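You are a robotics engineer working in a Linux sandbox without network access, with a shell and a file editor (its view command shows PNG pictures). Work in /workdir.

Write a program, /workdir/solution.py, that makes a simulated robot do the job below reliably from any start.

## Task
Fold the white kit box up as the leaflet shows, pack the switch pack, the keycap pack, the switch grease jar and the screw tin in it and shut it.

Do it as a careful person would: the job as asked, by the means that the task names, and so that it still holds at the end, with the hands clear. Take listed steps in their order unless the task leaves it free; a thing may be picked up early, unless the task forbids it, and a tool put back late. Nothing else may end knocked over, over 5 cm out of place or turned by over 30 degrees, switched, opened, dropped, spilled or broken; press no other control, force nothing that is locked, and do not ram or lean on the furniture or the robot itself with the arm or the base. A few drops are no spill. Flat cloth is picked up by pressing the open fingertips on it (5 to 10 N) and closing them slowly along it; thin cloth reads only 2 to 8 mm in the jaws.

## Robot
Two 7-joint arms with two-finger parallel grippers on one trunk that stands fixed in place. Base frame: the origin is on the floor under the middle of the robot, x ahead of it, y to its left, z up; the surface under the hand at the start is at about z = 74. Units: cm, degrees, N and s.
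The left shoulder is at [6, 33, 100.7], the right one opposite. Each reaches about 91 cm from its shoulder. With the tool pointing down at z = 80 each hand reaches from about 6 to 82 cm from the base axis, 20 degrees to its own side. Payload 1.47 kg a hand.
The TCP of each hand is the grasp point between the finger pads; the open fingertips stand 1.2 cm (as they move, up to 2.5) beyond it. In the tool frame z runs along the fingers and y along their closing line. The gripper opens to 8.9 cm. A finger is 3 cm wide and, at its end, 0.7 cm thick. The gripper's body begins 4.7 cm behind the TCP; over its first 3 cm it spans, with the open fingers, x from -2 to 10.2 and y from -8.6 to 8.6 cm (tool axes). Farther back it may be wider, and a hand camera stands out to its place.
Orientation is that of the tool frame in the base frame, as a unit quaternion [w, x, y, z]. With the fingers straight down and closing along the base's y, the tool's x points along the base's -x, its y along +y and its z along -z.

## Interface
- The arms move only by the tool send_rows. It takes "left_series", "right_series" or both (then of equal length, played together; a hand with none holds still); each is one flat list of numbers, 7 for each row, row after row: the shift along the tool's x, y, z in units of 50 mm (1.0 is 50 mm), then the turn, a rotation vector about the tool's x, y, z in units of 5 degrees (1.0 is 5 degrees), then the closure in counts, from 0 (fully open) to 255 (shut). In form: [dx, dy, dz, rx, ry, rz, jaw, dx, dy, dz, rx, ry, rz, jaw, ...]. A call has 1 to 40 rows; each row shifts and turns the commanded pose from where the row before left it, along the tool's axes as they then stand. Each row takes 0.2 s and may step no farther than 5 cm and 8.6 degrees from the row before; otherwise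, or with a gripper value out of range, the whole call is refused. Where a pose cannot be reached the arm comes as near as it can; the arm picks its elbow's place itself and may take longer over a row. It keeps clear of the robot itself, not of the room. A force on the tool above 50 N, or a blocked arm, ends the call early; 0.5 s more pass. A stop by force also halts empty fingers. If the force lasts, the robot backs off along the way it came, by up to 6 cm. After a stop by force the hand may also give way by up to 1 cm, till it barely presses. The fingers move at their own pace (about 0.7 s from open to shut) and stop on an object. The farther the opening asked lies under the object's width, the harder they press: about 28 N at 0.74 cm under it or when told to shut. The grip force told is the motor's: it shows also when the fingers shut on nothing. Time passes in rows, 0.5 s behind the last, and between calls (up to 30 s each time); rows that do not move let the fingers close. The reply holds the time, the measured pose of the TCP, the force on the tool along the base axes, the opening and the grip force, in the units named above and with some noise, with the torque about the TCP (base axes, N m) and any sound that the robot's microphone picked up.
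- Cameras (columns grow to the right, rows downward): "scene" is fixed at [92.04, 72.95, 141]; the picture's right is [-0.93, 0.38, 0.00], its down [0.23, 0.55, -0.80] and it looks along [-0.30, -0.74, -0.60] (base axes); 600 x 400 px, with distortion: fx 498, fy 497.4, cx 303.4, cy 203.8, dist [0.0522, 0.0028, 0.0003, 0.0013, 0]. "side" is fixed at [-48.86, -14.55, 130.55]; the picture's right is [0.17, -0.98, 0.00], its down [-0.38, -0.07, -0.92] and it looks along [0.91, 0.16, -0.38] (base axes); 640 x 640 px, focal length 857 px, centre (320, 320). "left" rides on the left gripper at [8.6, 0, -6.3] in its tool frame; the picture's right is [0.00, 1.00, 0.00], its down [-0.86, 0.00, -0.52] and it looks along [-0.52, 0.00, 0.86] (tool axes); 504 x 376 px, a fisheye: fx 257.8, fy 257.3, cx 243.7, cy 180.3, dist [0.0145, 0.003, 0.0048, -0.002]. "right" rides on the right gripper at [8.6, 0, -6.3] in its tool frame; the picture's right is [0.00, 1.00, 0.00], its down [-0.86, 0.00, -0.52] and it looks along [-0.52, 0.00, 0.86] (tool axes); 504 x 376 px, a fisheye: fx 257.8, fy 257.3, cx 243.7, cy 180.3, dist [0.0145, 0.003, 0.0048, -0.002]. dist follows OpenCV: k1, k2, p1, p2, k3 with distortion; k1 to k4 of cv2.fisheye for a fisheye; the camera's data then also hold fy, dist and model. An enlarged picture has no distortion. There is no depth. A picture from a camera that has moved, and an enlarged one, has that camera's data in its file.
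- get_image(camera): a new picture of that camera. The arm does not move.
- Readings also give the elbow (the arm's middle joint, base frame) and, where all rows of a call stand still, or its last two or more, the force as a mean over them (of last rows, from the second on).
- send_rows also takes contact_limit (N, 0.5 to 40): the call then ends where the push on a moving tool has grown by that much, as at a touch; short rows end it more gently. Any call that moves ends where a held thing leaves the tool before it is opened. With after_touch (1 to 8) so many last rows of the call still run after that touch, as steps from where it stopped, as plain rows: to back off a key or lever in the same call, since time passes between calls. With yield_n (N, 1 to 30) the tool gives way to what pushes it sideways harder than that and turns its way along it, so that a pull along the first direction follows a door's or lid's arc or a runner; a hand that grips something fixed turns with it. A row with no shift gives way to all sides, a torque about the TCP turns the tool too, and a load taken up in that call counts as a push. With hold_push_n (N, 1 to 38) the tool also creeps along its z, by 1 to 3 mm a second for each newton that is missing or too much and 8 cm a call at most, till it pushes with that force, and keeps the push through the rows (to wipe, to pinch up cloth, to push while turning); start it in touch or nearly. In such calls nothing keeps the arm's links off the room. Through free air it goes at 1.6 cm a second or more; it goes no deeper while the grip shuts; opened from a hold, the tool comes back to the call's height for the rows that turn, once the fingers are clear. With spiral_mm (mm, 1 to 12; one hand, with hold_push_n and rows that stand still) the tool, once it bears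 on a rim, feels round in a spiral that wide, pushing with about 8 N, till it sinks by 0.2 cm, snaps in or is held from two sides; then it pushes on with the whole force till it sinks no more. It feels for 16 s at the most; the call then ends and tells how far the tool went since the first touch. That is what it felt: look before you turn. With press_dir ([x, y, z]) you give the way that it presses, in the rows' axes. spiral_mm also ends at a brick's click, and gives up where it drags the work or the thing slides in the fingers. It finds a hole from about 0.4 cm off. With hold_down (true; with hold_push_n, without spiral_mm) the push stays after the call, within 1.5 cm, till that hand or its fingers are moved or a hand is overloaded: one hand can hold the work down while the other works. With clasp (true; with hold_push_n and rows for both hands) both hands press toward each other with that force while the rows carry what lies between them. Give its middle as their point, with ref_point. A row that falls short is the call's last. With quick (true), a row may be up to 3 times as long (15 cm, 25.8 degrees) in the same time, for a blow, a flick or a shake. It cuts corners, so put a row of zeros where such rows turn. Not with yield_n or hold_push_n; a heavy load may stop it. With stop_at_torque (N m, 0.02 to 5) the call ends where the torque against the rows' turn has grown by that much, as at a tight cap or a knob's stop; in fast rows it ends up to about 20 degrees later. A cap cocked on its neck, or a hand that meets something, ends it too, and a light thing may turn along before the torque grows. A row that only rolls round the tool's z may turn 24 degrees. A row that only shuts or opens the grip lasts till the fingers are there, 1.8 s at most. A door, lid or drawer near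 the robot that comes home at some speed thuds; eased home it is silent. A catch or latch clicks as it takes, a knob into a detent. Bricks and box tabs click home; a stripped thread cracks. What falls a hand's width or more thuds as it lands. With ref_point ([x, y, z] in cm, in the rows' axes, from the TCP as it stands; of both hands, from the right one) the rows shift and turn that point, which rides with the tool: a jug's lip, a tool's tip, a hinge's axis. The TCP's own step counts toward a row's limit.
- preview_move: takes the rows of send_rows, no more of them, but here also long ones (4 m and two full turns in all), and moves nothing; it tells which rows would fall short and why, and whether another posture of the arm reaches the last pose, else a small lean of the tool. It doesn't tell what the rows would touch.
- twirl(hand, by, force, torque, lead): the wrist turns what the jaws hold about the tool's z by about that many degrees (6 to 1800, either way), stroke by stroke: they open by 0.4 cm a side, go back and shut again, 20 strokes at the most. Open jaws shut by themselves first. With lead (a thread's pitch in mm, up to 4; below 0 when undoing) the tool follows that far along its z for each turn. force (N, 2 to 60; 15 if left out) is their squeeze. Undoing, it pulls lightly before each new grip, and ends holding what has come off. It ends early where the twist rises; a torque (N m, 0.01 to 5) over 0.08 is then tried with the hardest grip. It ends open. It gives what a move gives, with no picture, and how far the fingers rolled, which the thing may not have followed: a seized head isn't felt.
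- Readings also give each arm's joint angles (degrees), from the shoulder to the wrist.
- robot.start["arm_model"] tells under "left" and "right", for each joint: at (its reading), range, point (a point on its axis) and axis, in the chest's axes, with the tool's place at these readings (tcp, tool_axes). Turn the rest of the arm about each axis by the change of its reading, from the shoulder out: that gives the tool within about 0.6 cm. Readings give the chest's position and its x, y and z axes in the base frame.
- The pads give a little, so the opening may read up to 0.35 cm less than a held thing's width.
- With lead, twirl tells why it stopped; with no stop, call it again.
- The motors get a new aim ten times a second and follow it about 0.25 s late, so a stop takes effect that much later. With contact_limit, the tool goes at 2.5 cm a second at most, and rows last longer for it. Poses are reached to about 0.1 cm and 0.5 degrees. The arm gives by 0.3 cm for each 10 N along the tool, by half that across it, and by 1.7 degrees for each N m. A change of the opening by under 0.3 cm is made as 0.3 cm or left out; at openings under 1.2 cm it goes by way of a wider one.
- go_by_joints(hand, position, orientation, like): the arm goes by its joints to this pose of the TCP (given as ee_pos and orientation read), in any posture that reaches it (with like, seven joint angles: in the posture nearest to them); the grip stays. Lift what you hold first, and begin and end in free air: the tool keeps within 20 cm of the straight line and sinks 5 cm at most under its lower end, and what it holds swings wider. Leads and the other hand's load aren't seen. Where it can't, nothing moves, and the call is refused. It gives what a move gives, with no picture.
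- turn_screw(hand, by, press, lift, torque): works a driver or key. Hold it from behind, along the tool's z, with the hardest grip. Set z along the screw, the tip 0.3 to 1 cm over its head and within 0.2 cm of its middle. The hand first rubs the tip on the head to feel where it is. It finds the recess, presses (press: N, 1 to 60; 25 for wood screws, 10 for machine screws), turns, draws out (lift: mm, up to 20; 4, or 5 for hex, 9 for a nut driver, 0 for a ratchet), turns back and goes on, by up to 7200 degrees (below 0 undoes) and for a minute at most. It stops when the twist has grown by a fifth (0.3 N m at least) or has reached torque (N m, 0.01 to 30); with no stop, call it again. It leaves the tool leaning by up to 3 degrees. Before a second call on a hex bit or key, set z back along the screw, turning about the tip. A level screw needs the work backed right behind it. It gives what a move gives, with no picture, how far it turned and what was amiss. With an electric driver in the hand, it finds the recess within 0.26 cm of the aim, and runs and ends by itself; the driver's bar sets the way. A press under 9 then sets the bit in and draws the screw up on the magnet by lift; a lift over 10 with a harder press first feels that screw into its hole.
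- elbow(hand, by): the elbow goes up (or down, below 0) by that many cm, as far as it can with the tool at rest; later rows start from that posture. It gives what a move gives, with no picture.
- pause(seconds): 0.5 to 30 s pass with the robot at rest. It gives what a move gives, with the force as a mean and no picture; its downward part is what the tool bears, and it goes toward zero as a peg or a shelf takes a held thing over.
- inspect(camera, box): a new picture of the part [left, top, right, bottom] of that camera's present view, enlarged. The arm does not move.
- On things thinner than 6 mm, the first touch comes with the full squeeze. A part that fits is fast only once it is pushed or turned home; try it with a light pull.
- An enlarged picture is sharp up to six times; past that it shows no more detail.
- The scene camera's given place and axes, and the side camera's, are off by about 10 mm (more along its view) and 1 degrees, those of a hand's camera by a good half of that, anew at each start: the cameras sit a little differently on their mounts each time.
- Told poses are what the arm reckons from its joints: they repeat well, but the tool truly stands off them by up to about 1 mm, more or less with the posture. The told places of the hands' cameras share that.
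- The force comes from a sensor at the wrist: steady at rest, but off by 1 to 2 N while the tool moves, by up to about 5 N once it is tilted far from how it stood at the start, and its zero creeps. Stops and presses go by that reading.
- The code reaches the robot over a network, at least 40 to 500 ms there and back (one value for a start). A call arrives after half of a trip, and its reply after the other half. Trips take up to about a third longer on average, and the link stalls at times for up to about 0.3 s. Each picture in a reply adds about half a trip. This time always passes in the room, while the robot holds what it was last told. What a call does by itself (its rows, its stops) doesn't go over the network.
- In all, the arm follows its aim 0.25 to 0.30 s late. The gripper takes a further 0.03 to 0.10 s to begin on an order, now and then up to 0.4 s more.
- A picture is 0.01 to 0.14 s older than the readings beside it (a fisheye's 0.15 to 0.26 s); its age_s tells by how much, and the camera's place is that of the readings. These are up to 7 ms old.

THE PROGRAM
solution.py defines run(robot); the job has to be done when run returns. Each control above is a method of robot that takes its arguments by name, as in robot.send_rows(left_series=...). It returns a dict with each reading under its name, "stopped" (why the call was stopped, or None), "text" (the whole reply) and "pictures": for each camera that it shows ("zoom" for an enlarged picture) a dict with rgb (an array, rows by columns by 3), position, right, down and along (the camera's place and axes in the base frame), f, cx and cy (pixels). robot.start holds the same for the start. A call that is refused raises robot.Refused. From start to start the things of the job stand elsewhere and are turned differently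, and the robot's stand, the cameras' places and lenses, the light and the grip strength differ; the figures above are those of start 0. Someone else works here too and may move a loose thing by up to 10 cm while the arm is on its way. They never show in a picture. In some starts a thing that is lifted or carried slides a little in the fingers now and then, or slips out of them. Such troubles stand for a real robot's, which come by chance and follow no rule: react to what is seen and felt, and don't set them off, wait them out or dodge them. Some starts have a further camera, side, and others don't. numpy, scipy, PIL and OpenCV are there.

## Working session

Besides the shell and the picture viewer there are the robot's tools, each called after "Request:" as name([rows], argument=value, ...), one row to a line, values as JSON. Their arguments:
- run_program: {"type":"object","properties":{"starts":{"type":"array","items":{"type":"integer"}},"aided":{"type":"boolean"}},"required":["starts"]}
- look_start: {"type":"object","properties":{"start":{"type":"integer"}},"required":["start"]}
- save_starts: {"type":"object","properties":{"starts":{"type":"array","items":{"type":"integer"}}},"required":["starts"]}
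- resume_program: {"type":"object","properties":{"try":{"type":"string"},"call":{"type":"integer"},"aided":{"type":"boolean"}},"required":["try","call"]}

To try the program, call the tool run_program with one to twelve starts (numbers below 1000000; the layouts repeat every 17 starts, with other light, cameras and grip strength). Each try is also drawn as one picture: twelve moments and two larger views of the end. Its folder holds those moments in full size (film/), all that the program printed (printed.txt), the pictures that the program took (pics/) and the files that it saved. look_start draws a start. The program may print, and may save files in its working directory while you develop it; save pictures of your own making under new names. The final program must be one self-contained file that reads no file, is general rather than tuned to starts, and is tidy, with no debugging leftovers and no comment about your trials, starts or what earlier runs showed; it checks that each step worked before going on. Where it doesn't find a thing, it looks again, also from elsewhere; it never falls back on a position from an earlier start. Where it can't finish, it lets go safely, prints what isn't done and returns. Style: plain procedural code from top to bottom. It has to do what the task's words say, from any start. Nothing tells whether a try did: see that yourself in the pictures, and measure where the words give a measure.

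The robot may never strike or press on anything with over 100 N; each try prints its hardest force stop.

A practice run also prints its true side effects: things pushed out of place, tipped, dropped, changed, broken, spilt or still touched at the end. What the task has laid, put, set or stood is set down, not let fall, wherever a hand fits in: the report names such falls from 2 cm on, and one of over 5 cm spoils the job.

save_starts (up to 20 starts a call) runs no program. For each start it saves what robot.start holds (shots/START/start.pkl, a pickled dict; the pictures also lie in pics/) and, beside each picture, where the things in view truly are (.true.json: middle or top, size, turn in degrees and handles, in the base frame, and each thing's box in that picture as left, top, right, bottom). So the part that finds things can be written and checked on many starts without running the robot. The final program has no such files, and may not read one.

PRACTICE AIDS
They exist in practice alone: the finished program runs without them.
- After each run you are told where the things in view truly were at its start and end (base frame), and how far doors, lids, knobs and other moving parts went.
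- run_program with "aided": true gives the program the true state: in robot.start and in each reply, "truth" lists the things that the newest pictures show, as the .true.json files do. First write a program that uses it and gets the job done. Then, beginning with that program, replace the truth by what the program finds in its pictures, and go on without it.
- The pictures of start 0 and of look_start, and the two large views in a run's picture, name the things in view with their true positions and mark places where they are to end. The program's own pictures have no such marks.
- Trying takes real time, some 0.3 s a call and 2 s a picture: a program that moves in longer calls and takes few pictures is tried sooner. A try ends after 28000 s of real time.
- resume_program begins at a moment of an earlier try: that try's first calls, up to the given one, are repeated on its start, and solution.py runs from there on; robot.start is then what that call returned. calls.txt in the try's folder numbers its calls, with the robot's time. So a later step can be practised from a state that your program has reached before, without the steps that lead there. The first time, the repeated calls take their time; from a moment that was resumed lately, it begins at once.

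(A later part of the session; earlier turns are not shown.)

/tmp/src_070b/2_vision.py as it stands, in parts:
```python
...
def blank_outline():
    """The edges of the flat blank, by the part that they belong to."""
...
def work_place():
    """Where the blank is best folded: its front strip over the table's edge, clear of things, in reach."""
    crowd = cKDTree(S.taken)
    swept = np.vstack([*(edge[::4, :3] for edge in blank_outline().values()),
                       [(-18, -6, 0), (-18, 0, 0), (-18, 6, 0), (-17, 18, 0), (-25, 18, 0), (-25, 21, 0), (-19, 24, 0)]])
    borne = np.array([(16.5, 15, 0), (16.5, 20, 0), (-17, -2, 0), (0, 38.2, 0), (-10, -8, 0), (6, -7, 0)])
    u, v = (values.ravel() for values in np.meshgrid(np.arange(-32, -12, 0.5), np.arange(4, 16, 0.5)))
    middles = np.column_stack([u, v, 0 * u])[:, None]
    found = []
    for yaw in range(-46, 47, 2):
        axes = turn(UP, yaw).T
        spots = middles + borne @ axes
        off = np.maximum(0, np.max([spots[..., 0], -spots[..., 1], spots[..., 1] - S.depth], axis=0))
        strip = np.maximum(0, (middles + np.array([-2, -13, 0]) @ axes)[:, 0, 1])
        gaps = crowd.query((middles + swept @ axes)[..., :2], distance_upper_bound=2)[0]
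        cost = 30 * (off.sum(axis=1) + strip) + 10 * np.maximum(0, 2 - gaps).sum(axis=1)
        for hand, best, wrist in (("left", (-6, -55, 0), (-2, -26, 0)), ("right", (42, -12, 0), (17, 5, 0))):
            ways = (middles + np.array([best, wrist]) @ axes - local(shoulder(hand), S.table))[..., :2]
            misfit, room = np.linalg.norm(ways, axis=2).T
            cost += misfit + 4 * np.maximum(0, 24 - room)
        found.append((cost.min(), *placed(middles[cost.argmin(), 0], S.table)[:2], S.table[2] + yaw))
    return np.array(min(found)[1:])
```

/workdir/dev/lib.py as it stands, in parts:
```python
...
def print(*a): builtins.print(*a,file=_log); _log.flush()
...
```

```bash
cd /workdir; cat src/3_track.py src/4_fold.py
```

```text
# ---------------------------------------------------------------------------------- keeping track of the box

def other(hand):
    return "left" if hand == "right" else "right"


def hover(hand, point, camera, where=None):
    """Brings a hand over a point, upright as far as its reach allows, and clear of the wall behind the table."""
    position, axes = pose(point, in_reach(hand, point, -UP, np.array(camera), where), np.array(camera), where=where)
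    position -= turn(UP, S.table[2]) @ V * max(0, local(position, S.table)[1] - (S.depth - 11))
    if np.linalg.norm(position - S.aim[hand][0]) > 1:
        travel(hand, (position, axes), point[2] + TIP)


def look(hand, point, camera, where=None):
    hover(hand, point, camera, where)
    return photograph(hand)


def calibrate(hand, pictures, *views):
    """Finds how a hand's camera sits on its mount from these pictures and further views.

    Returns all the pictures, or nothing if they don't agree.
    """
    pictures = pictures + [look(hand, *view) for view in views]
    support = fit_box(pictures, hand)
    return pictures if support[:3].min() > 4 and support.sum(axis=1).min() > 12 else []


def discover_box():
    """Finds the flat blank with the right hand's camera, which is calibrated on it, and surveys the table."""
    middle = np.r_[(S.aim["left"][0] + S.aim["right"][0])[:2] / 2, 0]
    position, axes = S.aim["right"]
    for offset in ((0, 0, 0), (12, 0, 0), (0, -15, 0), (12, 0, 8)):
        if any(offset):
            travel("right", (position + offset, axes))
        pictures = [photograph("right")]
        fits = []
        for quarter in range(0, 360, 90):
            S.box, S.mount["right"] = middle, np.zeros(6)
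            S.box = search_box(pictures[0], 35, range(quarter - 180, quarter - 90, 3))
            fits.append((fit_box(pictures, "right").sum(), S.box, S.mount["right"]))
        support, S.box, S.mount["right"] = max(fits, key=lambda fit: fit[0])
        views = support > 60 and calibrate("right", [], ((-1, 4, 19), -U), ((0, 9, 19), V), ((7, 6, 17), U))
        if views:
            survey_table(pictures + views)
            views = calibrate("right", views, S.lookout["right"])
        if views:
            survey_table(pictures + views)
            return
    raise Stuck("the box was not found")


def calibrate_left():
    """Calibrates the left hand's camera on the box and gives that hand its lookout."""
    for _ in range(3):
        before = S.box
        S.lookout["left"] = (np.array([-14, -4, 17]), (-1, -1, 0))
        if calibrate("left", [], ((-2, 14, 17), V), ((-7, 8, 17), -U), ((-2, 6, 17), -V), S.lookout["left"]):
            return
        del S.lookout["left"]
        S.box, S.mount["left"] = before, np.zeros(6)
        find_box()
    raise Stuck("the left hand's pictures of the box do not agree")


def find_box():
    """Looks from the hands' lookouts where the box is now, searching if it has been moved; returns the last picture."""
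    last = S.box
    for rise in (0, 6, 12):
        pictures = [look(hand, point + UP * rise, camera, last) for hand, (point, camera) in S.lookout.items()]
        for picture in [None] + pictures:
            S.box = last
            if picture:
                S.box = search_box(picture, 12 + rise, last[2] + np.arange(-30, 31, 3))
            support = fit_box(pictures)
            if support[-1].min() > 12 or support.sum(axis=0).min() > 8 and support.sum(axis=1).min() > 5:
                return pictures[-1]
        S.box = last
    raise Stuck("the box was lost from sight")


def in_place(hand):
    """Whether a hand's camera shows the box where it was last found."""
    expected = S.box
    still = fit_box([photograph(hand)]).sum() > 5 and apart(S.box, expected) < 1.2
    S.box = expected
    return still


def hold(hand, spot, along, camera, newtons, at=(0, 0, TIP)):
    """Pins the box down at a spot, and checks with the other hand's camera that it is still in place."""
    for _ in range(4):
        find_box()
        hover(other(hand), *S.lookout[other(hand)])
        jaws(hand, 0)
        travel(hand, pose((*spot[:2], 8), in_reach(hand, spot + 2 * UP, along, camera), camera, at))
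        if touch(hand, 7.7 - spot[2]) and tip(hand, at)[2] < spot[2] + 1.5:
            bear_down(hand, newtons)
            if in_place(other(hand)):
                return
        lift_off(hand, 8)
    raise Stuck("the box could not be held down")


def let_go(hand):
    """Takes the working hand out of the way, then ends this hand's hold."""
    hover(other(hand), *S.lookout[other(hand)])
    lift_off(hand)


def withdraw(hand):
    """Lets go of what the jaws pinch and takes the hand up, out of the box."""
    if opening(hand) > 0.1:
        jaws(hand, min(OPEN, opening(hand) + 2))
    lift_off(hand, max(1, 12 - tip(hand)[2]))


def while_held(grip, *jobs):
    """Does jobs (function, hand, panel, ...) with the box held down; after a failure the hold is renewed."""
    held = False
    for job, hand, name, *settings in jobs:
        for tries in range(4):
            if not held:
                hold(other(hand), *grip)
            try:
                held = job(hand, name, tries, *settings)
            except Stuck as trouble:
                held = False
                print(f"At the {name}: {trouble}.")
                withdraw(hand)
            if held:
                break
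            let_go(other(hand))
            if name.startswith("left"):
                clear_way()
        else:
            raise Stuck(f"the {name} did not stay as it was folded")
    let_go(other(hand))


def bring_box():
    """Slides the box by its right side to the work place, unless it is there."""
    def grip(up, where):
        return pose(SIDE + up * UP, -UP, V, where=where)

    for _ in range(4):
        find_box()
        if apart(S.box, S.work) < 2:
            return
        jaws("right", 4)
        travel("right", grip(7, S.box))
        if not move("right", [grip(2.4, S.box)], step=0.5, contact_limit=4):
            jaws("right", 0)
            if 0.12 < opening("right") < 0.7:
                move("right", [grip(2.4, S.work)] * 2, step=0.8, degrees=2, holding=True)
                position, axes = measured("right")
                yaw = np.degrees(np.arctan2(-axes[0, 0], axes[1, 0]))
                S.box = np.r_[(position - grip(2.4, (0, 0, yaw))[0])[:2], yaw]
        jaws("right", 4.5)
        shift("right", 8 * UP, step=2)
        hover("right", *S.lookout["right"])
        jaws("right", 0)
    raise Stuck("the box could not be brought to the table's edge")


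# ---------------------------------------------------------------------------------- folding

SIDE = np.array([10.15, 0, CARD / 2])
WING = np.array([9.71, 17.7, CARD / 2])
BACK = np.array([0, 6.15, CARD / 2])


def panel(hinge, out, length, half, moment, most, rest, slack):
    """A panel: the middle of its hinge, the way it points, its length and half the width of its free edge,
    the moment (N cm) that bends it, how far it is bent, the angle at which it is to rest and how much less will do."""
    return SimpleNamespace(**locals())


MIRROR = np.array([-1, 1, 1])
PANELS = {"right side": panel(SIDE, U, 4.85, 5, 16, 140, 83, 3),
          "left side": panel(SIDE * MIRROR, -U, 4.85, 5, 16, 140, 83, 3),
          "right wing": panel(WING, U, 3.69, 1.7, 14, 143, 85, 4),
          "left wing": panel(WING * MIRROR, -U, 3.69, 1.7, 14, 143, 85, 4),
          "flap": panel(np.array([0, 22.27, CARD / 2]), V, 3.93, 7, 24, 120, 72, 8)}


def free_edge(name, degrees):
    """Points along a panel's free edge, when it is folded up by degrees."""
    part = PANELS[name]
    length = part.length + (0.3 if "wing" in name else 0)
    along = np.linspace(-part.half, part.half, 15)[:, None] * np.cross(part.out, UP)
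    return part.hinge + length * spoke(part.out, degrees) + along


def slant(hand, point):
    """How far a hand is to lean inward at a point: close to its shoulder the upright arm moves jerkily."""
    return np.clip(2.2 * (36.5 - np.linalg.norm((local(shoulder(hand), S.box) - point)[:2])), 0, 24)


def blade(hand, part, out, up, load=(0, 0, 0), short=0.0):
    """The pose with the shut fingers' inner edge, short of their tips, at out and up from the foot of a panel's hinge."""
    point = np.r_[(part.hinge + part.out * out)[:2], up]
    along = leaning(-part.out, slant(hand, point))
    return loaded(hand, pose(point, along, part.out, (-FINGER, 0, TIP - short)), load)


def come_down(hand, goal, height):
    """Takes the fingers down to a pose beside a panel, unless something lies in their way."""
    position, axes = goal
    travel(hand, (position + 8 * UP, axes), height)
    if (in_the_way(photograph(hand)) or move(hand, [(position + 2.2 * UP, axes)], step=2.5)
            or move(hand, [goal], step=0.5, contact_limit=4)):
        raise Stuck("something lies in the fingers' way")
    S.give[hand] = give(hand)


def prise(hand, part, extra):
    """Presses the fingers against a flat panel's edge and lifts it by friction; tells whether it came."""
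    out, length = part.out, part.length
    lift = part.moment / length
    push = 5.5 + 1.4 * lift + extra

    def at():
        point = tip(hand, (-FINGER, 0, TIP))
        return (point - part.hinge) @ out, point[2]

    come_down(hand, blade(hand, part, length + 0.7, 0.9), 19)
    if not touch(hand, 0.9, 3):
        return False
    move(hand, [blade(hand, part, length + 0.7, at()[1] - 0.03, 3 * UP)] * 2)
    floor = at()[1]
    move(hand, [blade(hand, part, length - 0.05, floor, 3 * out + 3 * UP)]
         + [blade(hand, part, length - 0.1, floor, push * out + 3 * UP)] * 2, step=0.09)
    edge, radius, lean = at()[0], length - 0.1, slant(hand, part.hinge + length * out)
    move(hand, [blade(hand, part, edge + radius * (cos(a) - 1) + 0.1 * sin(a) - CARD * sin(min(a, lean)),
                      floor + radius * sin(a) + 0.1 * (1 - cos(a)),
                      push * spoke(out, a) + lift * min(1, a / 15) * spoke(out, a - 90))
                for a in (0, 2, 4, 6, 8, 10, 13, *range(16, 53, 4))], step=0.5)
    came = force(hand) @ spoke(out, 52) > 3
    move(hand, [blade(hand, part, edge - length * (1 - cos(52)) + 1.1, length * sin(52) - 0.3),
                blade(hand, part, edge + 0.7, length * sin(22))], step=1)
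    return came


def overbend(hand, part):
    """Sweeps a panel that already stands off the table far over, holds it till the crease sets and lets it go."""
    out, length, most = part.out, part.length, part.most
    drop = length * sin(22) - 0.4
    lowest = length * sin(62) - drop

    def over(a):
        radius = min(length - 0.9, lowest + (a - 90) / 40)
        return blade(hand, part, radius * cos(a) + 0.15 * sin(a), 0.15 + radius * sin(a) - 0.15 * cos(a),
                     spoke(out, a - 90) * part.moment / radius)

    move(hand, [blade(hand, part, length + 0.9, 0.4)], step=1.5)
    move(hand, [blade(hand, part, length * cos(a) + 0.15 * sin(a), length * sin(a),
                      out * 1.6 * part.moment / length, drop) for a in range(22, 63, 5)]
         + [over(a) for a in (*span(90, most, 5), most)], step=0.6)
    S.reply = S.robot.pause(seconds=7)
    move(hand, [over(a) for a in span(most, 95, 10)] + [blade(hand, part, length * cos(75) + 1, lowest)], step=1.5)


def crease(hand, name, tries):
    """Folds a panel up; tells whether it rests at its angle."""
    part = PANELS[name]
    jaws(hand, 0)
    if name not in S.outline:
        come_down(hand, blade(hand, part, part.length + 0.9, 0.9), 19)
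    if name not in S.outline or prise(hand, part, tries):
        S.outline.pop(name, None)
        overbend(hand, part)
    position, axes = S.aim[hand]
    move(hand, [(np.r_[position[:2], TABLE_Z + 10], axes), blade(hand, part, tries % 2 * 2, 12)])
    S.angle[name] = fold_angle(photograph(hand), lambda a: free_edge(name, a), range(121))
    if S.angle[name] > 55:
        part.most = min(143 if "side" in name else 165, part.most + 1.6 * (part.rest - S.angle[name]))
    elif S.angle[name] > 15:
        S.outline.pop(name, None)
    return S.angle[name] >= part.rest - part.slack


def fold_ear(hand, name, tries, first=-15, most=134, least=55):
    """Sweeps an ear inward from first to most degrees; tells whether it rests at more than least."""
    side, end = name.split()[0] + " side", 1 if "back" in name else -1
    part = PANELS[side]
    out, hinge = part.out, part.hinge + 5.83 * end * V
    camera = U if hand == "right" else -U
    along = in_reach(hand, hinge + 3.5 * out + 5 * end * V + UP, -UP, camera)

    def push(a, aside=None, clear=0.0):
        # Up to square the finger slides outward, which keeps the ear's foot from catching in the base's crease.
        aside = np.interp(a, [10, 50, 100, 120], [1.5, -0.7, 0.3, -1.4]) if aside is None else aside
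        ear, face = end * V * cos(a) - out * sin(a), out * cos(a) + end * V * sin(a)
        corner = aside * out + end * V * np.interp(a, [-15, 10], [-1, 1])
        return pose(hinge + 4 * ear + (CARD / 2 + clear) * face + corner + 1.2 * UP, along, camera)

    def top_edge(a):
        flat = hinge + 4.63 * out + np.linspace(1, 3.4, 15)[:, None] * end * V
        return swung(swung(flat, hinge, end * V, a), part.hinge, out, S.angle[side])

    most += 2 * tries
    come_down(hand, push(first, clear=1.8), 12)
    if move(hand, [push(a) for a in span(first, most, 7)] + [push(most)] * 2, step=0.8, contact_limit=6):
        shift(hand, 1.2 * out, step=0.3)
        move(hand, [push(a) for a in span(105, most, 7)] + [push(most)] * 2, step=0.8, contact_limit=6)
    move(hand, [push(a, np.interp(a, [85, 110], [-1.2, -1.6])) for a in span(most, 50, 10)], step=1.5)
    shift(hand, 6 * UP, step=3)
    position, axes = push(65, 1.2)
    move(hand, [(position + 11 * UP, axes)])
    picture = photograph(hand)
    S.angle[side] = fold_angle(picture, lambda a: free_edge(side, a), range(55, 100)) or S.angle[side]
    return fold_angle(picture, top_edge, range(0, 121, 2)) > least


def press_ear(hand, name, tries):
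    """Bends a back ear so far over that it stays square to its side; tells whether it does."""
    if not fold_ear(hand, name, tries, 60, 170, 80):
        return False
    S.outline[name] = border([(10, 5.68), (6.8, 5.68)], WALL - 0.25, [1 if hand == "right" else -1], True, 0.25)
    return True


def roll_front_wall():
    """Rolls the front strip up over the ears and down inside, ending in a pinch; tells whether the strip came."""
    root = np.array([-2, -6.16, CARD / 2])

    def finger(point, lean, aside, short=0.0, width=0.0, load=(0, 0, 0)):
        at = (0, width / 2 + aside, tip_length(width) - short)
        return loaded("left", (*pose(point, leaning(-V, lean), -U, at), width), load)

    def on_strip(wall, inner, distance):
        top = inner - np.interp(inner - wall, [0, 20, 65, 180], [0, 10, 13, 90])
        return (root + 4.78 * spoke(-V, wall) + 0.69 * spoke(-V, top) + distance * spoke(-V, inner)
                + CARD / 2 * spoke(-V, inner - 90))

    def lean(a):
        return np.interp(a, [0, 50, 100, 140, 170, 200], [8, 17, 17, -8, -8, 0])

    def at_edge(a, length, load=(0, 0, 0)):
        return finger(root + length * spoke(-V, a) + CARD / 2 * spoke(-V, a - 90), lean(a), 0.65,
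                      np.interp(a, [5, 30], [0.45, 0.8]), load=load)

    travel("left", at_edge(0, 10.9))
    move("left", [at_edge(0, 9.6)], step=0.15, contact_limit=2.5)
    length = 10.05 - (S.aim["left"][0] - at_edge(0, 10.05)[0]) @ turn(UP, S.box[2]) @ V
    poses = [at_edge(a, np.interp(a, [15, 50], [length, 10.05]),
                     np.interp(a, [15, 35], [4.5, 2]) * spoke(-V, a) + 2.5 * min(1, a / 10) * spoke(-V, a - 90))
             for a in (0, 0, 2, 4, 7, 10, 13, 16, *range(20, 51, 5))]
    for a in range(65, 181, 5):
        load = (np.interp(a, [60, 100, 130], [2.5, 1.5, 0]) * spoke(-V, a - 90)
                + np.interp(a, [60, 100, 120, 180], [1, 5, 8, 6.5]) * UP)
        poses.append(finger(on_strip(min(80, a - 19), a, np.interp(a, [60, 80], [3.8, 3.6])), lean(a),
                            np.interp(a, [100, 180], [0.6, 0.3]), np.interp(a, [100, 180], [0.2, 0]), load=load))
    move("left", poses + poses[-1:] * 2, step=1)
    if force("left")[2] < 2.5:
        return False
    move("left", [finger(on_strip(80, 180, 3.6 - 0.3 * width / 4.6), lean(180), 0.3, 0, width, 6.5 * UP)
                  for width in [*np.linspace(0.9, 4.6, 9), 4.6, 4.6]], step=1)
    for angles in (range(185, 201, 5), range(205, 216, 5), range(220, 241, 5), range(245, 261, 5)):
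        poses = []
        for a in angles:
            wall, aside = np.interp(a, [195, 225], [80, 90]), np.interp(a, [180, 200], [0.3, 0])
            point = on_strip(wall, a, 3.6)
            outside = root[1] - 4.78 * cos(wall) - np.interp(a, [190, 205], [0.55, 0.15])
            poses.append(finger(point, lean(a), aside, 0, min(4.6, point[1] - outside - aside),
                                np.interp(a, [180, 230, 260], [6.5, 4, 0]) * UP))
        move("left", poses, step=1)
    move("left", [finger(np.array([-2, -5.82, 1.4]), 0, 0)] * 4)
    return True


def lock_front_wall():
    """Pinches the wall low down, rocks it till it has closed up and pushes its tabs home; tells whether both clicked."""
    def pinch(height, width, newtons, rock=0):
        return loaded("left", pose((-2, -6.31, height), leaning(U, rock), -U, (0, -width / 2, TIP)), newtons * UP)

    S.give["left"] = give("left")
    if opening("left") > 1.1:
        wide = max(2.5, opening("left") + 0.6)
        move("left", [(*pinch(tip("left")[2], wide, 0), wide)] * 3 + [pinch(1.3, wide, 8)] * 3, step=0.5)
        move("left", [(*pinch(tip("left")[2], 1, 3), 0)] * 5)
    height = tip("left")[2]
    for rock in (8, -8) * 5:
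        if S.clicks < 2 and opening("left") > 1:
            move("left", [pinch(height, opening("left") - 0.2, 6 * (opening("left") - 1.3), rock)] * 2, degrees=4)
    for newtons in (0, 15, 28, 36, 42, 46, 50):
        if S.clicks < 2 and 0.8 < opening("left") < 1.1 and force("left")[2] < 43:
            move("left", [pinch(height, opening("left"), newtons)] * 3)
    move("left", [pinch(height, opening("left"), 0)] * 2)
    return S.clicks >= 2


def fold_front_wall(hand, name, tries):
    """Tells whether the double wall stands with both tabs in their slots."""
    S.clicks = 0
    locked = roll_front_wall() and opening(hand) < 2.7 and any(lock_front_wall() for _ in range(3))
    withdraw(hand)
    jaws(hand, 0)
    if locked:
        S.outline["front"] = border([(0, -6.31), (10.35, -6.31), (10.35, 5.9)], WALL)
        S.outline["rim"] = border([(10.2, -5.8), (10.2, 5.4)], WALL - 0.1, cut=True)
        S.angle["right side"] = S.angle["left side"] = 89
    return locked


def flap_edge(wall, lid):
    """Points along the flap's free edge, with the back wall and the lid at these angles to the table."""
    return swung(swung(free_edge("flap", S.angle["flap"]), BACK + 4.83 * V, V, lid - wall), BACK, V, wall)


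def raise_lid(hand, name, tries):
    """Creases the back wall by swinging the lid up by its right wing; tells whether it rests half open."""
    wing = S.angle["right wing"]
    tilt = turn(V, 90 - wing)

    def grip(angle, back=0.0):
        lid = turn(U, angle + np.interp(angle, [46, 95], [0, -20]))
        along = lid @ tilt @ leaning(V, 28)
        point = BACK + 4.75 * spoke(V, angle) + lid @ ((9.71, 6.32, 0) + 1.35 * spoke(U, wing))
        return pose(point - along * back, along, lid @ tilt @ V)

    start = S.angle.get(name, 0)
    jaws(hand, 3)
    travel(hand, grip(start, 5))
    move(hand, [grip(start)], step=1.5)
    jaws(hand, 0)
    move(hand, [grip(a) for a in [*span(start, 95, 4), 95, 95, *span(91, 46, 4), 46]], step=1.2, holding=True)
    jaws(hand, 3)
    position, axes = S.aim[hand]
    move(hand, [(position - 6 * axes[:, 2], axes)])
    jaws(hand, 0)
    picture = look(hand, np.array([2, 27, 18]), U)
    S.angle[name] = S.angle["lid"] = fold_angle(picture, lambda a: flap_edge(a, a), span(0, 60, 0.25))
    return S.angle[name] > 25


def on_base(side):
    """The hold on the base's right (side 1) or left (side -1) half: spot, fingers' direction, camera, newtons."""
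    return np.array([4.5 * side, 0, CARD]), leaning((side, 0.4 * side, 0), 15), side * U, 28


def on_lid(u, v, newtons):
    return np.array([u, v, CARD]), leaning(-V, 35), -U, newtons


def set_out():
    """Finds the blank and the place at the table's edge where it is to be folded."""
    S.tint = {hand: tint(S.robot.start["pictures"][hand]) for hand in S.aim}
    S.outline, S.angle = blank_outline(), {}
    S.lookout = {"right": (np.array([20, 19, 17]), (1, 0.5, 0))}
    jaws("right", 0)
    discover_box()
    S.work = work_place()


def fold_sides():
    home = S.aim["left"]
    while_held(on_base(-1), (crease, "right", "right side"))
    travel("left", home)
    bring_box()
    calibrate_left()
    while_held(on_base(1), (crease, "left", "left side"))


def fold_ears():
    for hand, side in (("left", 1), ("right", -1)):
        while_held(on_base(side), (fold_ear, hand, f"{hand} front ear"), (fold_ear, hand, f"{hand} back ear"))


def fold_front():
    bring_box()
    while_held((np.array([0, 4, CARD]), leaning(V, 30), V, 30), (fold_front_wall, "left", "front wall"))


def press_left_ear():
    while_held(on_base(1), (press_ear, "left", "left back ear"))


def fold_wings_and_flap():
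    while_held(on_lid(-3, 17.5, 30), (crease, "right", "right wing"))
    while_held(on_lid(5, 17.5, 30), (crease, "right", "left wing"))
    while_held(on_lid(0, 15.5, 34), (crease, "right", "flap"))


def fold_back_wall():
    while_held(on_base(-1), (press_ear, "right", "right back ear"), (raise_lid, "right", "back wall"))
```

```bash
cd /workdir; cat src/5_pack.py src/6_shut.py src/7_run.py; cat src/[0-9]_*.py > solution.py; python -m pyflakes solution.py; awk 'length>120' solution.py | wc -l; awk '{ if (length>m) m=length } END {print m}' solution.py
```

```text
# ---------------------------------------------------------------------------------- packing

def red(rgb):
    return rgb[..., 0] > 1.4 * rgb[..., 1] + 8


def yellow(rgb):
    return (np.minimum(rgb[..., 0], rgb[..., 1]) > 1.35 * rgb[..., 2] + 12) & ~red(rgb)


def white(rgb):
    return (rgb.min(axis=-1) > 100) & ~(green(rgb) | red(rgb) | yellow(rgb))


def thing(size, colour, seen, spot, camera, lengthwise=False):
    """A thing to pack: its length, width and height, the colour that it is known by and the size of that patch,
    its spot in the box, the way the hand's camera points there and whether the jaws span its length."""
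    return SimpleNamespace(**locals(), round=size[0] == size[1])


THINGS = {"switch pack": thing((6.6, 3.6, 1.9), red, (6.5, 3.5), (-5.4, 0.2), V),
          "keycap pack": thing((6.2, 4.2, 1.6), yellow, (6.2, 4.2), (-0.7, 0.9), -U, True),
          "switch grease jar": thing((3.2, 3.2, 2.0), white, (2.75, 2.75), (5, -1.9), V),
          "screw tin": thing((3.8, 3.8, 1.7), white, (3.7, 3.7), (5.2, 2.3), V)}
GRIP_LOW = 0.5              # the fingertips grip a thing this far over its foot
CARRY = WALL + 1.2          # a thing's foot is carried at this height
FINGER_ROOM = np.array([(-u, v, 0) for u in (11.5, 13, 14.5, 16) for v in range(-11, 12)]
                       + [(-17.5, 0, 0), (-15, 17.7, 0), (-16.3, 17.7, 0)])     # where fingers work on the box's left


def on_table(points, margin):
    u, v, _ = np.moveaxis(local(points, S.table), -1, 0)
    return (u < -margin) & (v > margin) & (v < S.depth - margin)


def spot_thing(picture, name):
    """Where a picture shows a thing, as (x, y, yaw of its length); None if it doesn't."""
    item, position = THINGS[name], eye(picture)[0]
    cells = grid(position, 34, 0.1)
    mask = np.uint8(item.colour(colours(picture, cells + UP * item.size[2])))
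    found = []
    for contour in cv2.findContours(cv2.morphologyEx(mask, cv2.MORPH_CLOSE, np.ones((3, 3))),
                                    cv2.RETR_LIST, cv2.CHAIN_APPROX_SIMPLE)[0]:
        shape = np.float32(0.1 * cv2.convexHull(contour)[:, 0] + cells[0, 0, :2] - position[:2])
        area = cv2.contourArea(shape)
        if area > 4 and not item.round:
            # A pack's sides show too: its footprint is what the patch covers at its top's height and on the table.
            foot = shape * np.float32(1 + item.size[2] / (position[2] - TABLE_Z - item.size[2]))
            area, shape = cv2.intersectConvexConvex(shape, foot)
        if area > 4:
            middle, sides, yaw = cv2.minAreaRect(shape)
            misfit = np.abs(np.sort(sides)[::-1] - item.seen).sum()
            circle = np.pi * cv2.minEnclosingCircle(contour)[1] ** 2
            if misfit < 0.9 and (cv2.contourArea(contour) > 0.76 * circle if item.round else area > 0.86 * np.prod(sides)):
                found.append((misfit, *(position[:2] + middle), yaw + 90 * (sides[1] > sides[0])))
    found = [place for _, *place in sorted(found) if on_table(place, 0)]
    return np.array(found[0]) if found else None


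def find_thing(name):
    """Scans the table beside the box for a thing; returns its place and the picture that shows it."""
    for camera in (V, V - U, V + U):
        for u in (-45, -60, -30):
            picture = look("left", np.array([u, 15, 17]), camera, S.table)
            place = spot_thing(picture, name)
            if place is not None:
                return place, picture
    raise Stuck(f"the {name} was not found")


def covers(name, place, points, margin):
    """Which of these points lie over or under a thing at a place."""
    return (abs(local(points, place)[..., :2]) < np.array(THINGS[name].size[:2]) / 2 + margin).all(axis=-1)


def in_the_way(picture):
    """The things to pack that a picture shows lying where the fingers have to work."""
    places = {name: spot_thing(picture, name) for name in THINGS}
    return [name for name, place in places.items()
            if place is not None and covers(name, place, placed(FINGER_ROOM, S.box), 0.6).any()]


def clutter(pictures, around, name=None):
    """A square of points round a place, and how far each is from anything on the table and from anything big.

    The named thing, which stands at that place, doesn't count.
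    """
    cells = grid(around, 40, 0.25)
    rgb = np.array([colours(picture, cells) for picture in pictures])
    taken = ~green(rgb).any(axis=0) & on_table(cells, 1)
    for part in np.linspace(0, 1, 4) if name else ():
        position = eye(pictures[-1])[0]
        rise = part * THINGS[name].size[2] / (position[2] - TABLE_Z)
        taken &= ~covers(name, around, cells + rise * (position - cells), 0.4)
    low = cv2.morphologyEx(np.uint8(taken), cv2.MORPH_OPEN, np.ones((5, 5)))
    tall = cv2.morphologyEx(np.uint8(taken & (rgb[..., 0] > 55).any(axis=0)), cv2.MORPH_OPEN, np.ones((25, 25)))
    return cells, *(0.25 * cv2.distanceTransform(1 - mask, cv2.DIST_L2, 5) for mask in (low, tall))


def gripping(where, camera, lean, width, lift=0.0, back=0.0):
    """The pose with the jaws this wide round a thing at where, raised by lift and drawn back along the fingers."""
    aside = FINGER * sin(lean)
    return pose((0, 0, GRIP_LOW + (FINGER - aside) * sin(lean) + lift), leaning(-camera, lean), camera,
                (-aside, 0, tip_length(width) + back), where)


def choose_grip(name, place, pictures, tries):
    """How a thing is best gripped: the camera's direction in its frame, the hand's lean, its width in the jaws,
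    and whether it can go straight into the box like that, which counts for more with each try."""
    item = THINGS[name]
    cells, low, tall = clutter(pictures, place, name)
    ahead = unit((placed((0, 0, 0), place) - shoulder("left")) * (1, 1, 0)) @ turn(UP, place[2])
    now = S.aim["left"][1][:, 1] @ turn(UP, place[2])

    def least(gaps, xs, ys, camera):
        spots = [x * camera + y * np.cross(UP, camera) for x in xs for y in ys]
        columns, rows, _ = np.rint((placed(spots, place) - cells[0, 0]) * 4).astype(int).T
        return gaps[rows, columns].min()

    found = []
    for angle in range(0, 360, 10):
        camera = turn(UP, angle) @ U
        skew = 0 if item.round else abs((angle + 45) % 90 - 45)
        lengthwise = abs(sin(angle)) > 0.7
        width = item.size[0 if lengthwise else 1]
        leans = [lean for lean in (0, *range(10, 56, 5)) if reaches("left", gripping(place, camera, lean, width))
                 and reaches("left", gripping(place, camera, lean, width, CARRY))]
        if leans and skew <= (10 if lengthwise else 20) and camera @ ahead > cos(155):
            direct = leans[0] == 0 and skew == 0 and (item.round or lengthwise == item.lengthwise)
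            finger, alike = width / 2 + 1.5, np.cross(camera, UP) @ now
            cost = ((4 + 2 * tries) * (not direct) + skew / 5 + leans[0] / 10 - camera @ ahead
                    - alike - (len(pictures) > 1 and alike > cos(6))
                    + 8 * max(0, 0.9 - least(low, (-1.3, 0, 1.3), (-finger, finger), camera))
                    + 3 * max(0, 2 - least(tall, (-4, 0, 4), (-5, 5), camera))
                    + 3 * max(0, 2 - least(tall, (7, 10), (0,), camera)) * (leans[0] < 20))
            found.append((cost, angle, leans[0], width + 3 * sin(skew), direct))
    if not found:
        raise Stuck(f"the {name} is out of reach")
    _, angle, lean, width, direct = min(found)
    return SimpleNamespace(camera=turn(UP, angle) @ U, lean=lean, width=width, direct=direct)


def take(name, tries=0):
    """Picks a thing up; returns its grip and the pictures of its surroundings, or None if it was missed."""
    place, overview = find_thing(name)
    pictures = [overview]
    for _ in range(4):
        grip = choose_grip(name, place, pictures, tries)
        wide = min(OPEN, grip.width + 2)
        over = gripping(place, grip.camera, grip.lean, wide, back=9)
        if len(pictures) > 1 and distance(S.aim["left"], over) < 4:
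            break
        jaws("left", wide)
        travel("left", over, 16)
        pictures = [overview, photograph("left")]
        place = spot_thing(pictures[1], name)
        if place is None:
            return None
    else:
        return None
    move("left", [(*gripping(place, grip.camera, grip.lean, wide, back=back), wide) for back in (9, 4.5, 4.5)])
    if not move("left", [gripping(place, grip.camera, grip.lean, wide)], step=0.4, contact_limit=4):
        jaws("left", 0)
        if grip.width - 1.8 < opening("left") < grip.width + 0.8:
            grip.width = opening("left")
            if not shift("left", CARRY * UP, step=1.5, holding=True):
                return grip, pictures
        jaws("left", wide)
    move("left", [over])
    return None


def carry(goal):
    """Takes what the left hand holds across to a pose; tells whether it is still in the jaws."""
    if move("left", route("left", S.aim["left"], goal), holding=True) == "out of reach":
        raise Stuck("a thing could not be carried to its place")
    return opening("left") > 1


def set_down(grip, where, camera, floor):
    """Lowers what the left hand holds till it stands at where, and lets it go; tells whether it did."""
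    if not carry(gripping(where, camera, grip.lean, grip.width, CARRY)):
        return False
    goal = gripping(where, camera, grip.lean, grip.width, floor)
    touch("left", CARRY - floor, holding=True)
    if opening("left") > 1 and measured("left")[0][2] > goal[0][2] + 2:
        shift("left", 2 * UP)
        return False
    stood = opening("left") > 1
    jaws("left", grip.width + 1)
    shift("left", 11 * UP, step=2)
    return stood


def free_spot(pictures):
    """A clear place on the table that the left hand reaches upright, and the way from its shoulder to it."""
    cells, low, tall = clutter(pictures, S.aim["left"][0])
    ways = (cells - shoulder("left"))[..., :2]
    beside = cKDTree(placed(FINGER_ROOM, S.box)).query(cells, distance_upper_bound=5)[0]
    cost = (np.maximum(0, 9 - low) + np.maximum(0, 13 - tall) + np.maximum(0, 5 - beside) + 100 * ~on_table(cells, 6)
            + 2 * np.maximum(0, abs(np.linalg.norm(ways, axis=2) - 55) - 12)
            + 0.02 * np.linalg.norm(cells - S.aim["left"][0], axis=2))
    best = np.unravel_index(cost.argmin(), cost.shape)
    return np.r_[cells[best][:2], np.degrees(np.arctan2(*ways[best][::-1]))]


def clear_way():
    """Moves any of the things to pack that lies in the fingers' way to a free spot."""
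    for _ in range(4):
        names = in_the_way(look("left", np.array([-12, 2, 17]), -U))
        if not names:
            break
        taken = take(names[0])
        if taken:
            set_down(taken[0], free_spot(taken[1]), U, 0)
        jaws("left", 0)


def stow(name, grip):
    """Sets the thing in the jaws down at its spot in the box, unless it slips out on the way."""
    def at(u, v):
        return np.r_[placed((u, v, 0), S.box)[:2], S.box[2]]

    item = THINGS[name]
    for tries in range(3):
        if not carry(gripping(at(-15, -2), item.camera, 0, grip.width, CARRY)):
            return
        if tries or not in_place("right"):
            find_box()
            travel("left", gripping(at(*item.spot), item.camera, 0, grip.width, CARRY), holding=True)
        if set_down(grip, at(*item.spot), item.camera, CARD) or opening("left") < 1:
            return
    raise Stuck(f"the {name} did not go down into the box")


def contents():
    """Finds the box and returns the pattern of light and dark inside it, in cells of a square millimetre."""
    picture = find_box()
    u, v = np.meshgrid(np.arange(-9, 9, 0.1), np.arange(-4.8, 5, 0.1))
    shade = np.log(10 + colours(picture, placed(np.dstack([u, v, np.full(u.shape, 2)]), S.box)).min(axis=2))
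    return cv2.GaussianBlur(shade, (0, 0), 1.5) - cv2.GaussianBlur(shade, (0, 0), 8)


def pack(name, before):
    """Puts a thing into the box, by way of a free spot on the table if it can't be gripped right where it lies.

    Returns the box's contents once they differ from those before.
    """
    for tries in range(9):
        taken = take(name, tries)
        if taken:
            grip, pictures = taken
            if not grip.direct:
                set_down(grip, free_spot(pictures), U, 0)
                continue
            stow(name, grip)
            after = contents()
            if np.sum(abs(after - before) > 0.15) > 300:
                return after
    raise Stuck(f"the {name} could not be packed")


def pack_things():
    S.lookout["left"] = (np.array([0, -2, 17]), V)
    inside = contents()
    for name in THINGS:
        inside = pack(name, inside)


# ---------------------------------------------------------------------------------- shutting

def ridge(wall, lid):
    """The fold between lid and flap, with the back wall and the lid at these angles to the table."""
    return BACK + 4.5 * U + 4.83 * spoke(V, wall) + 11.29 * spoke(V, lid)


def behind_lid(wall, lid, lean, width, back=3.0):
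    """The pose with the jaws astride the ridge and the rear finger on the lid, that far back from it."""
    along = leaning(V, lean)
    way = along if lid < 90 - lean else -spoke(V, lid)
    point = ridge(wall, lid) + CARD / 2 * spoke(V, lid - 90) + back * way
    return (*pose(point, along, U, (0, -width / 2, tip_length(width))), width)


def astride(wall, lid, flap):
    """The same, with the front finger holding the flap bent to an angle."""
    _, across, up = -3 * spoke(V, lid) - 2.6 * spoke(V, lid + flap) + CARD / 2 * (
        spoke(V, lid - 90) - spoke(V, lid + flap - 90))
    return behind_lid(wall, lid, -np.degrees(np.arctan2(up, across)), np.hypot(across, up))


def swing_lid_shut():
    """Swings the lid over, steers its flap in behind the front wall and presses it down."""
    first = S.angle["back wall"] - 3, S.angle["lid"] - 3
    jaws("right", OPEN)
    position, axes, _ = behind_lid(*first, 25, OPEN, 1.5)
    travel("right", (position + turn(UP, S.box[2]) @ V * 1.5, axes), 19)
    swing = [(a, a, 25, 1.5) for a in span(first[0], 61, 4)] + [
        (66, 68, 24, 1.7), (73, 77, 22, 1.9), (81, 87, 20, 2.2), (87, 96, 20, 2.5), (90, 105, 20, 2.8),
        (90, 115, 20, 3), (90, 125, 20, 3), (90, 135, 20, 3), (90, 135, 20, 3)]
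    swing = [(wall, max(lid, min(wall + first[1] - first[0], 135)), *rest) for wall, lid, *rest in swing]
    tuck = ((90, 135, 72), (90, 135, 72), (88, 140, 78), (86, 145, 83), (84, 149, 87), (82, 153, 90),
            (82, 153, 90), (80, 157, 93), (79, 160, 95), (79, 163, 95), (79, 163, 95))
    for poses in ([behind_lid(wall, lid, lean, OPEN, back) for wall, lid, lean, back in swing],
                  [behind_lid(90, 135, 20, width) for width in span(OPEN, 4.8, 0.6)],
                  [astride(*angles) for angles in tuck],
                  [behind_lid(82, 165, -15, 4.2), behind_lid(84, 167, 0, 4.5), behind_lid(86, 170, 10, 4.5)]):
        move("right", poses, step=1, degrees=4)
    move("right", [behind_lid(88, a, 10, 4.5) for a in range(172, 186, 2)], step=0.4, contact_limit=10)
    lift_off("right", 8)


def is_shut():
    """Whether the back wall stands up and the lid lies so low that the sides' cut edges show beside it."""
    picture = look("left", 17 * UP, V)
    along = np.linspace(-1, 1, 15)[:, None]
    rims = [fold_angle(picture, lambda u: (side * u, -2.7, WALL) + 2.7 * along * V, span(9.4, 11.2, 0.05))
            for side in (1, -1)]
    return all(rims) and green(colours(picture, placed((0, 7.6, WALL) + 8 * along * U, S.box))).mean() > 0.8


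def shut_lid():
    for _ in range(3):
        hold("left", np.array([-7, -5.75, WALL]), leaning((-0.6, -1, 0), 30), -V, 18, (-FINGER, 0, TIP))
        swing_lid_shut()
        let_go("left")
        if is_shut():
            return
        S.angle["lid"] = fold_angle(look("right", np.array([16, 6, 24]), U),
                                    lambda a: flap_edge(S.angle["back wall"], a), span(20, 140, 0.25))
        if not S.angle["lid"]:
            break
    raise Stuck("the lid did not stay shut")


# ---------------------------------------------------------------------------------- the job

def stand_down():
    """Sets down whatever a hand carries, lets go of the box and raises both hands."""
    for hand in S.aim:
        try:
            if S.width[hand] == 0 and opening(hand) > 1.5:
                touch(hand, tip(hand)[2] - GRIP_LOW, holding=True)
            withdraw(hand)
        except (Stuck, S.robot.Refused) as trouble:
            print(f"The {hand} hand could not be taken clear: {trouble}.")


def run(robot):
    steps = [(set_out, "find the blank"),
             (fold_sides, "fold the sides up"),
             (fold_ears, "fold the four ears in"),
             (fold_front, "roll and lock the front wall"),
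             (press_left_ear, "square the left back ear"),
             (fold_wings_and_flap, "fold the lid's wings and flap"),
             (fold_back_wall, "fold the back wall"),
             (pack_things, "pack the four things"),
             (shut_lid, "shut the lid")]
    wake(robot)
    for number, (step, _) in enumerate(steps):
        try:
            step()
        except (Stuck, robot.Refused) as trouble:
            print(f"Stopped: {trouble}. Not done: {'; '.join(words for _, words in steps[number:])}.")
            stand_down()
            return
    print("The box is folded, packed and shut.")
4
123
python3.13: No module named pyflakes
```

```bash
cd /workdir; awk 'length>120 {print FILENAME": "FNR": "$0}' src/*.py; cat > /tmp/chk.py <<'E'
import ast,sys,builtins
t=ast.parse(open('/workdir/solution.py').read())
defs=set();uses=set()
for n in ast.walk(t):
    if isinstance(n,(ast.FunctionDef,ast.ClassDef)): defs.add(n.name)
    elif isinstance(n,ast.Name):
        (defs if isinstance(n.ctx,ast.Store) else uses).add(n.id)
    elif isinstance(n,ast.arg): defs.add(n.arg)
    elif isinstance(n,ast.alias): defs.add((n.asname or n.name).split('.')[0])
    elif isinstance(n,ast.ExceptHandler) and n.name: defs.add(n.name)
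print('undefined',uses-defs-set(dir(builtins)))
print('unused',defs-uses)
E
python /tmp/chk.py
```

```text
src/2_vision.py: 179:                        [(-18, -6, 0), (-18, 0, 0), (-18, 6, 0), (-17, 18, 0), (-25, 18, 0), (-25, 21, 0), (-19, 24, 0)]])
src/4_fold.py: 38:     """The pose with the shut fingers' inner edge, short of their tips, at out and up from the foot of a panel's hinge."""
src/4_fold.py: 211:     """Pinches the wall low down, rocks it till it has closed up and pushes its tabs home; tells whether both clicked."""
src/5_pack.py: 56:             if misfit < 0.9 and (cv2.contourArea(contour) > 0.76 * circle if item.round else area > 0.86 * np.prod(sides)):
undefined set()
unused {'moment', 'run', 'half', 'colour', '_', 'slack'}
```

```bash
cd /workdir; cp -r src /tmp/src_071; python - <<'E'
import re
def sub(f,a,b):
    s=open(f).read(); assert s.count(a)==1,(f,a); open(f,'w').write(s.replace(a,b))
sub('src/2_vision.py','''    swept = np.vstack([*(edge[::4, :3] for edge in blank_outline().values()),
                       [(-18, -6, 0), (-18, 0, 0), (-18, 6, 0), (-17, 18, 0), (-25, 18, 0), (-25, 21, 0), (-19, 24, 0)]])
''','''    hands = [(-18, -6, 0), (-18, 0, 0), (-18, 6, 0), (-17, 18, 0), (-25, 18, 0), (-25, 21, 0), (-19, 24, 0)]
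    swept = np.vstack([*(edge[::4, :3] for edge in blank_outline().values()), hands])
''')
sub('src/4_fold.py',"The pose with the shut fingers' inner edge, short of their tips, at out and up from the foot of a panel's hinge.","The pose with the shut fingers' inner edge, short of their tips, at out and up from a panel's hinge.")
sub('src/4_fold.py',"Pinches the wall low down, rocks it till it has closed up and pushes its tabs home; tells whether both clicked.","Pinches the wall low down, rocks it closed and pushes its tabs home; tells whether both clicked.")
sub('src/5_pack.py','''            if misfit < 0.9 and (cv2.contourArea(contour) > 0.76 * circle if item.round else area > 0.86 * np.prod(sides)):
''','''            full = cv2.contourArea(contour) > 0.76 * circle if item.round else area > 0.86 * np.prod(sides)
            if misfit < 0.9 and full:
''')
E
cat src/[0-9]_*.py > solution.py; python /tmp/chk.py; awk 'length>120' solution.py | wc -l
```

```text
undefined set()
unused {'moment', 'half', 'slack', 'colour', 'run', '_'}
0
```

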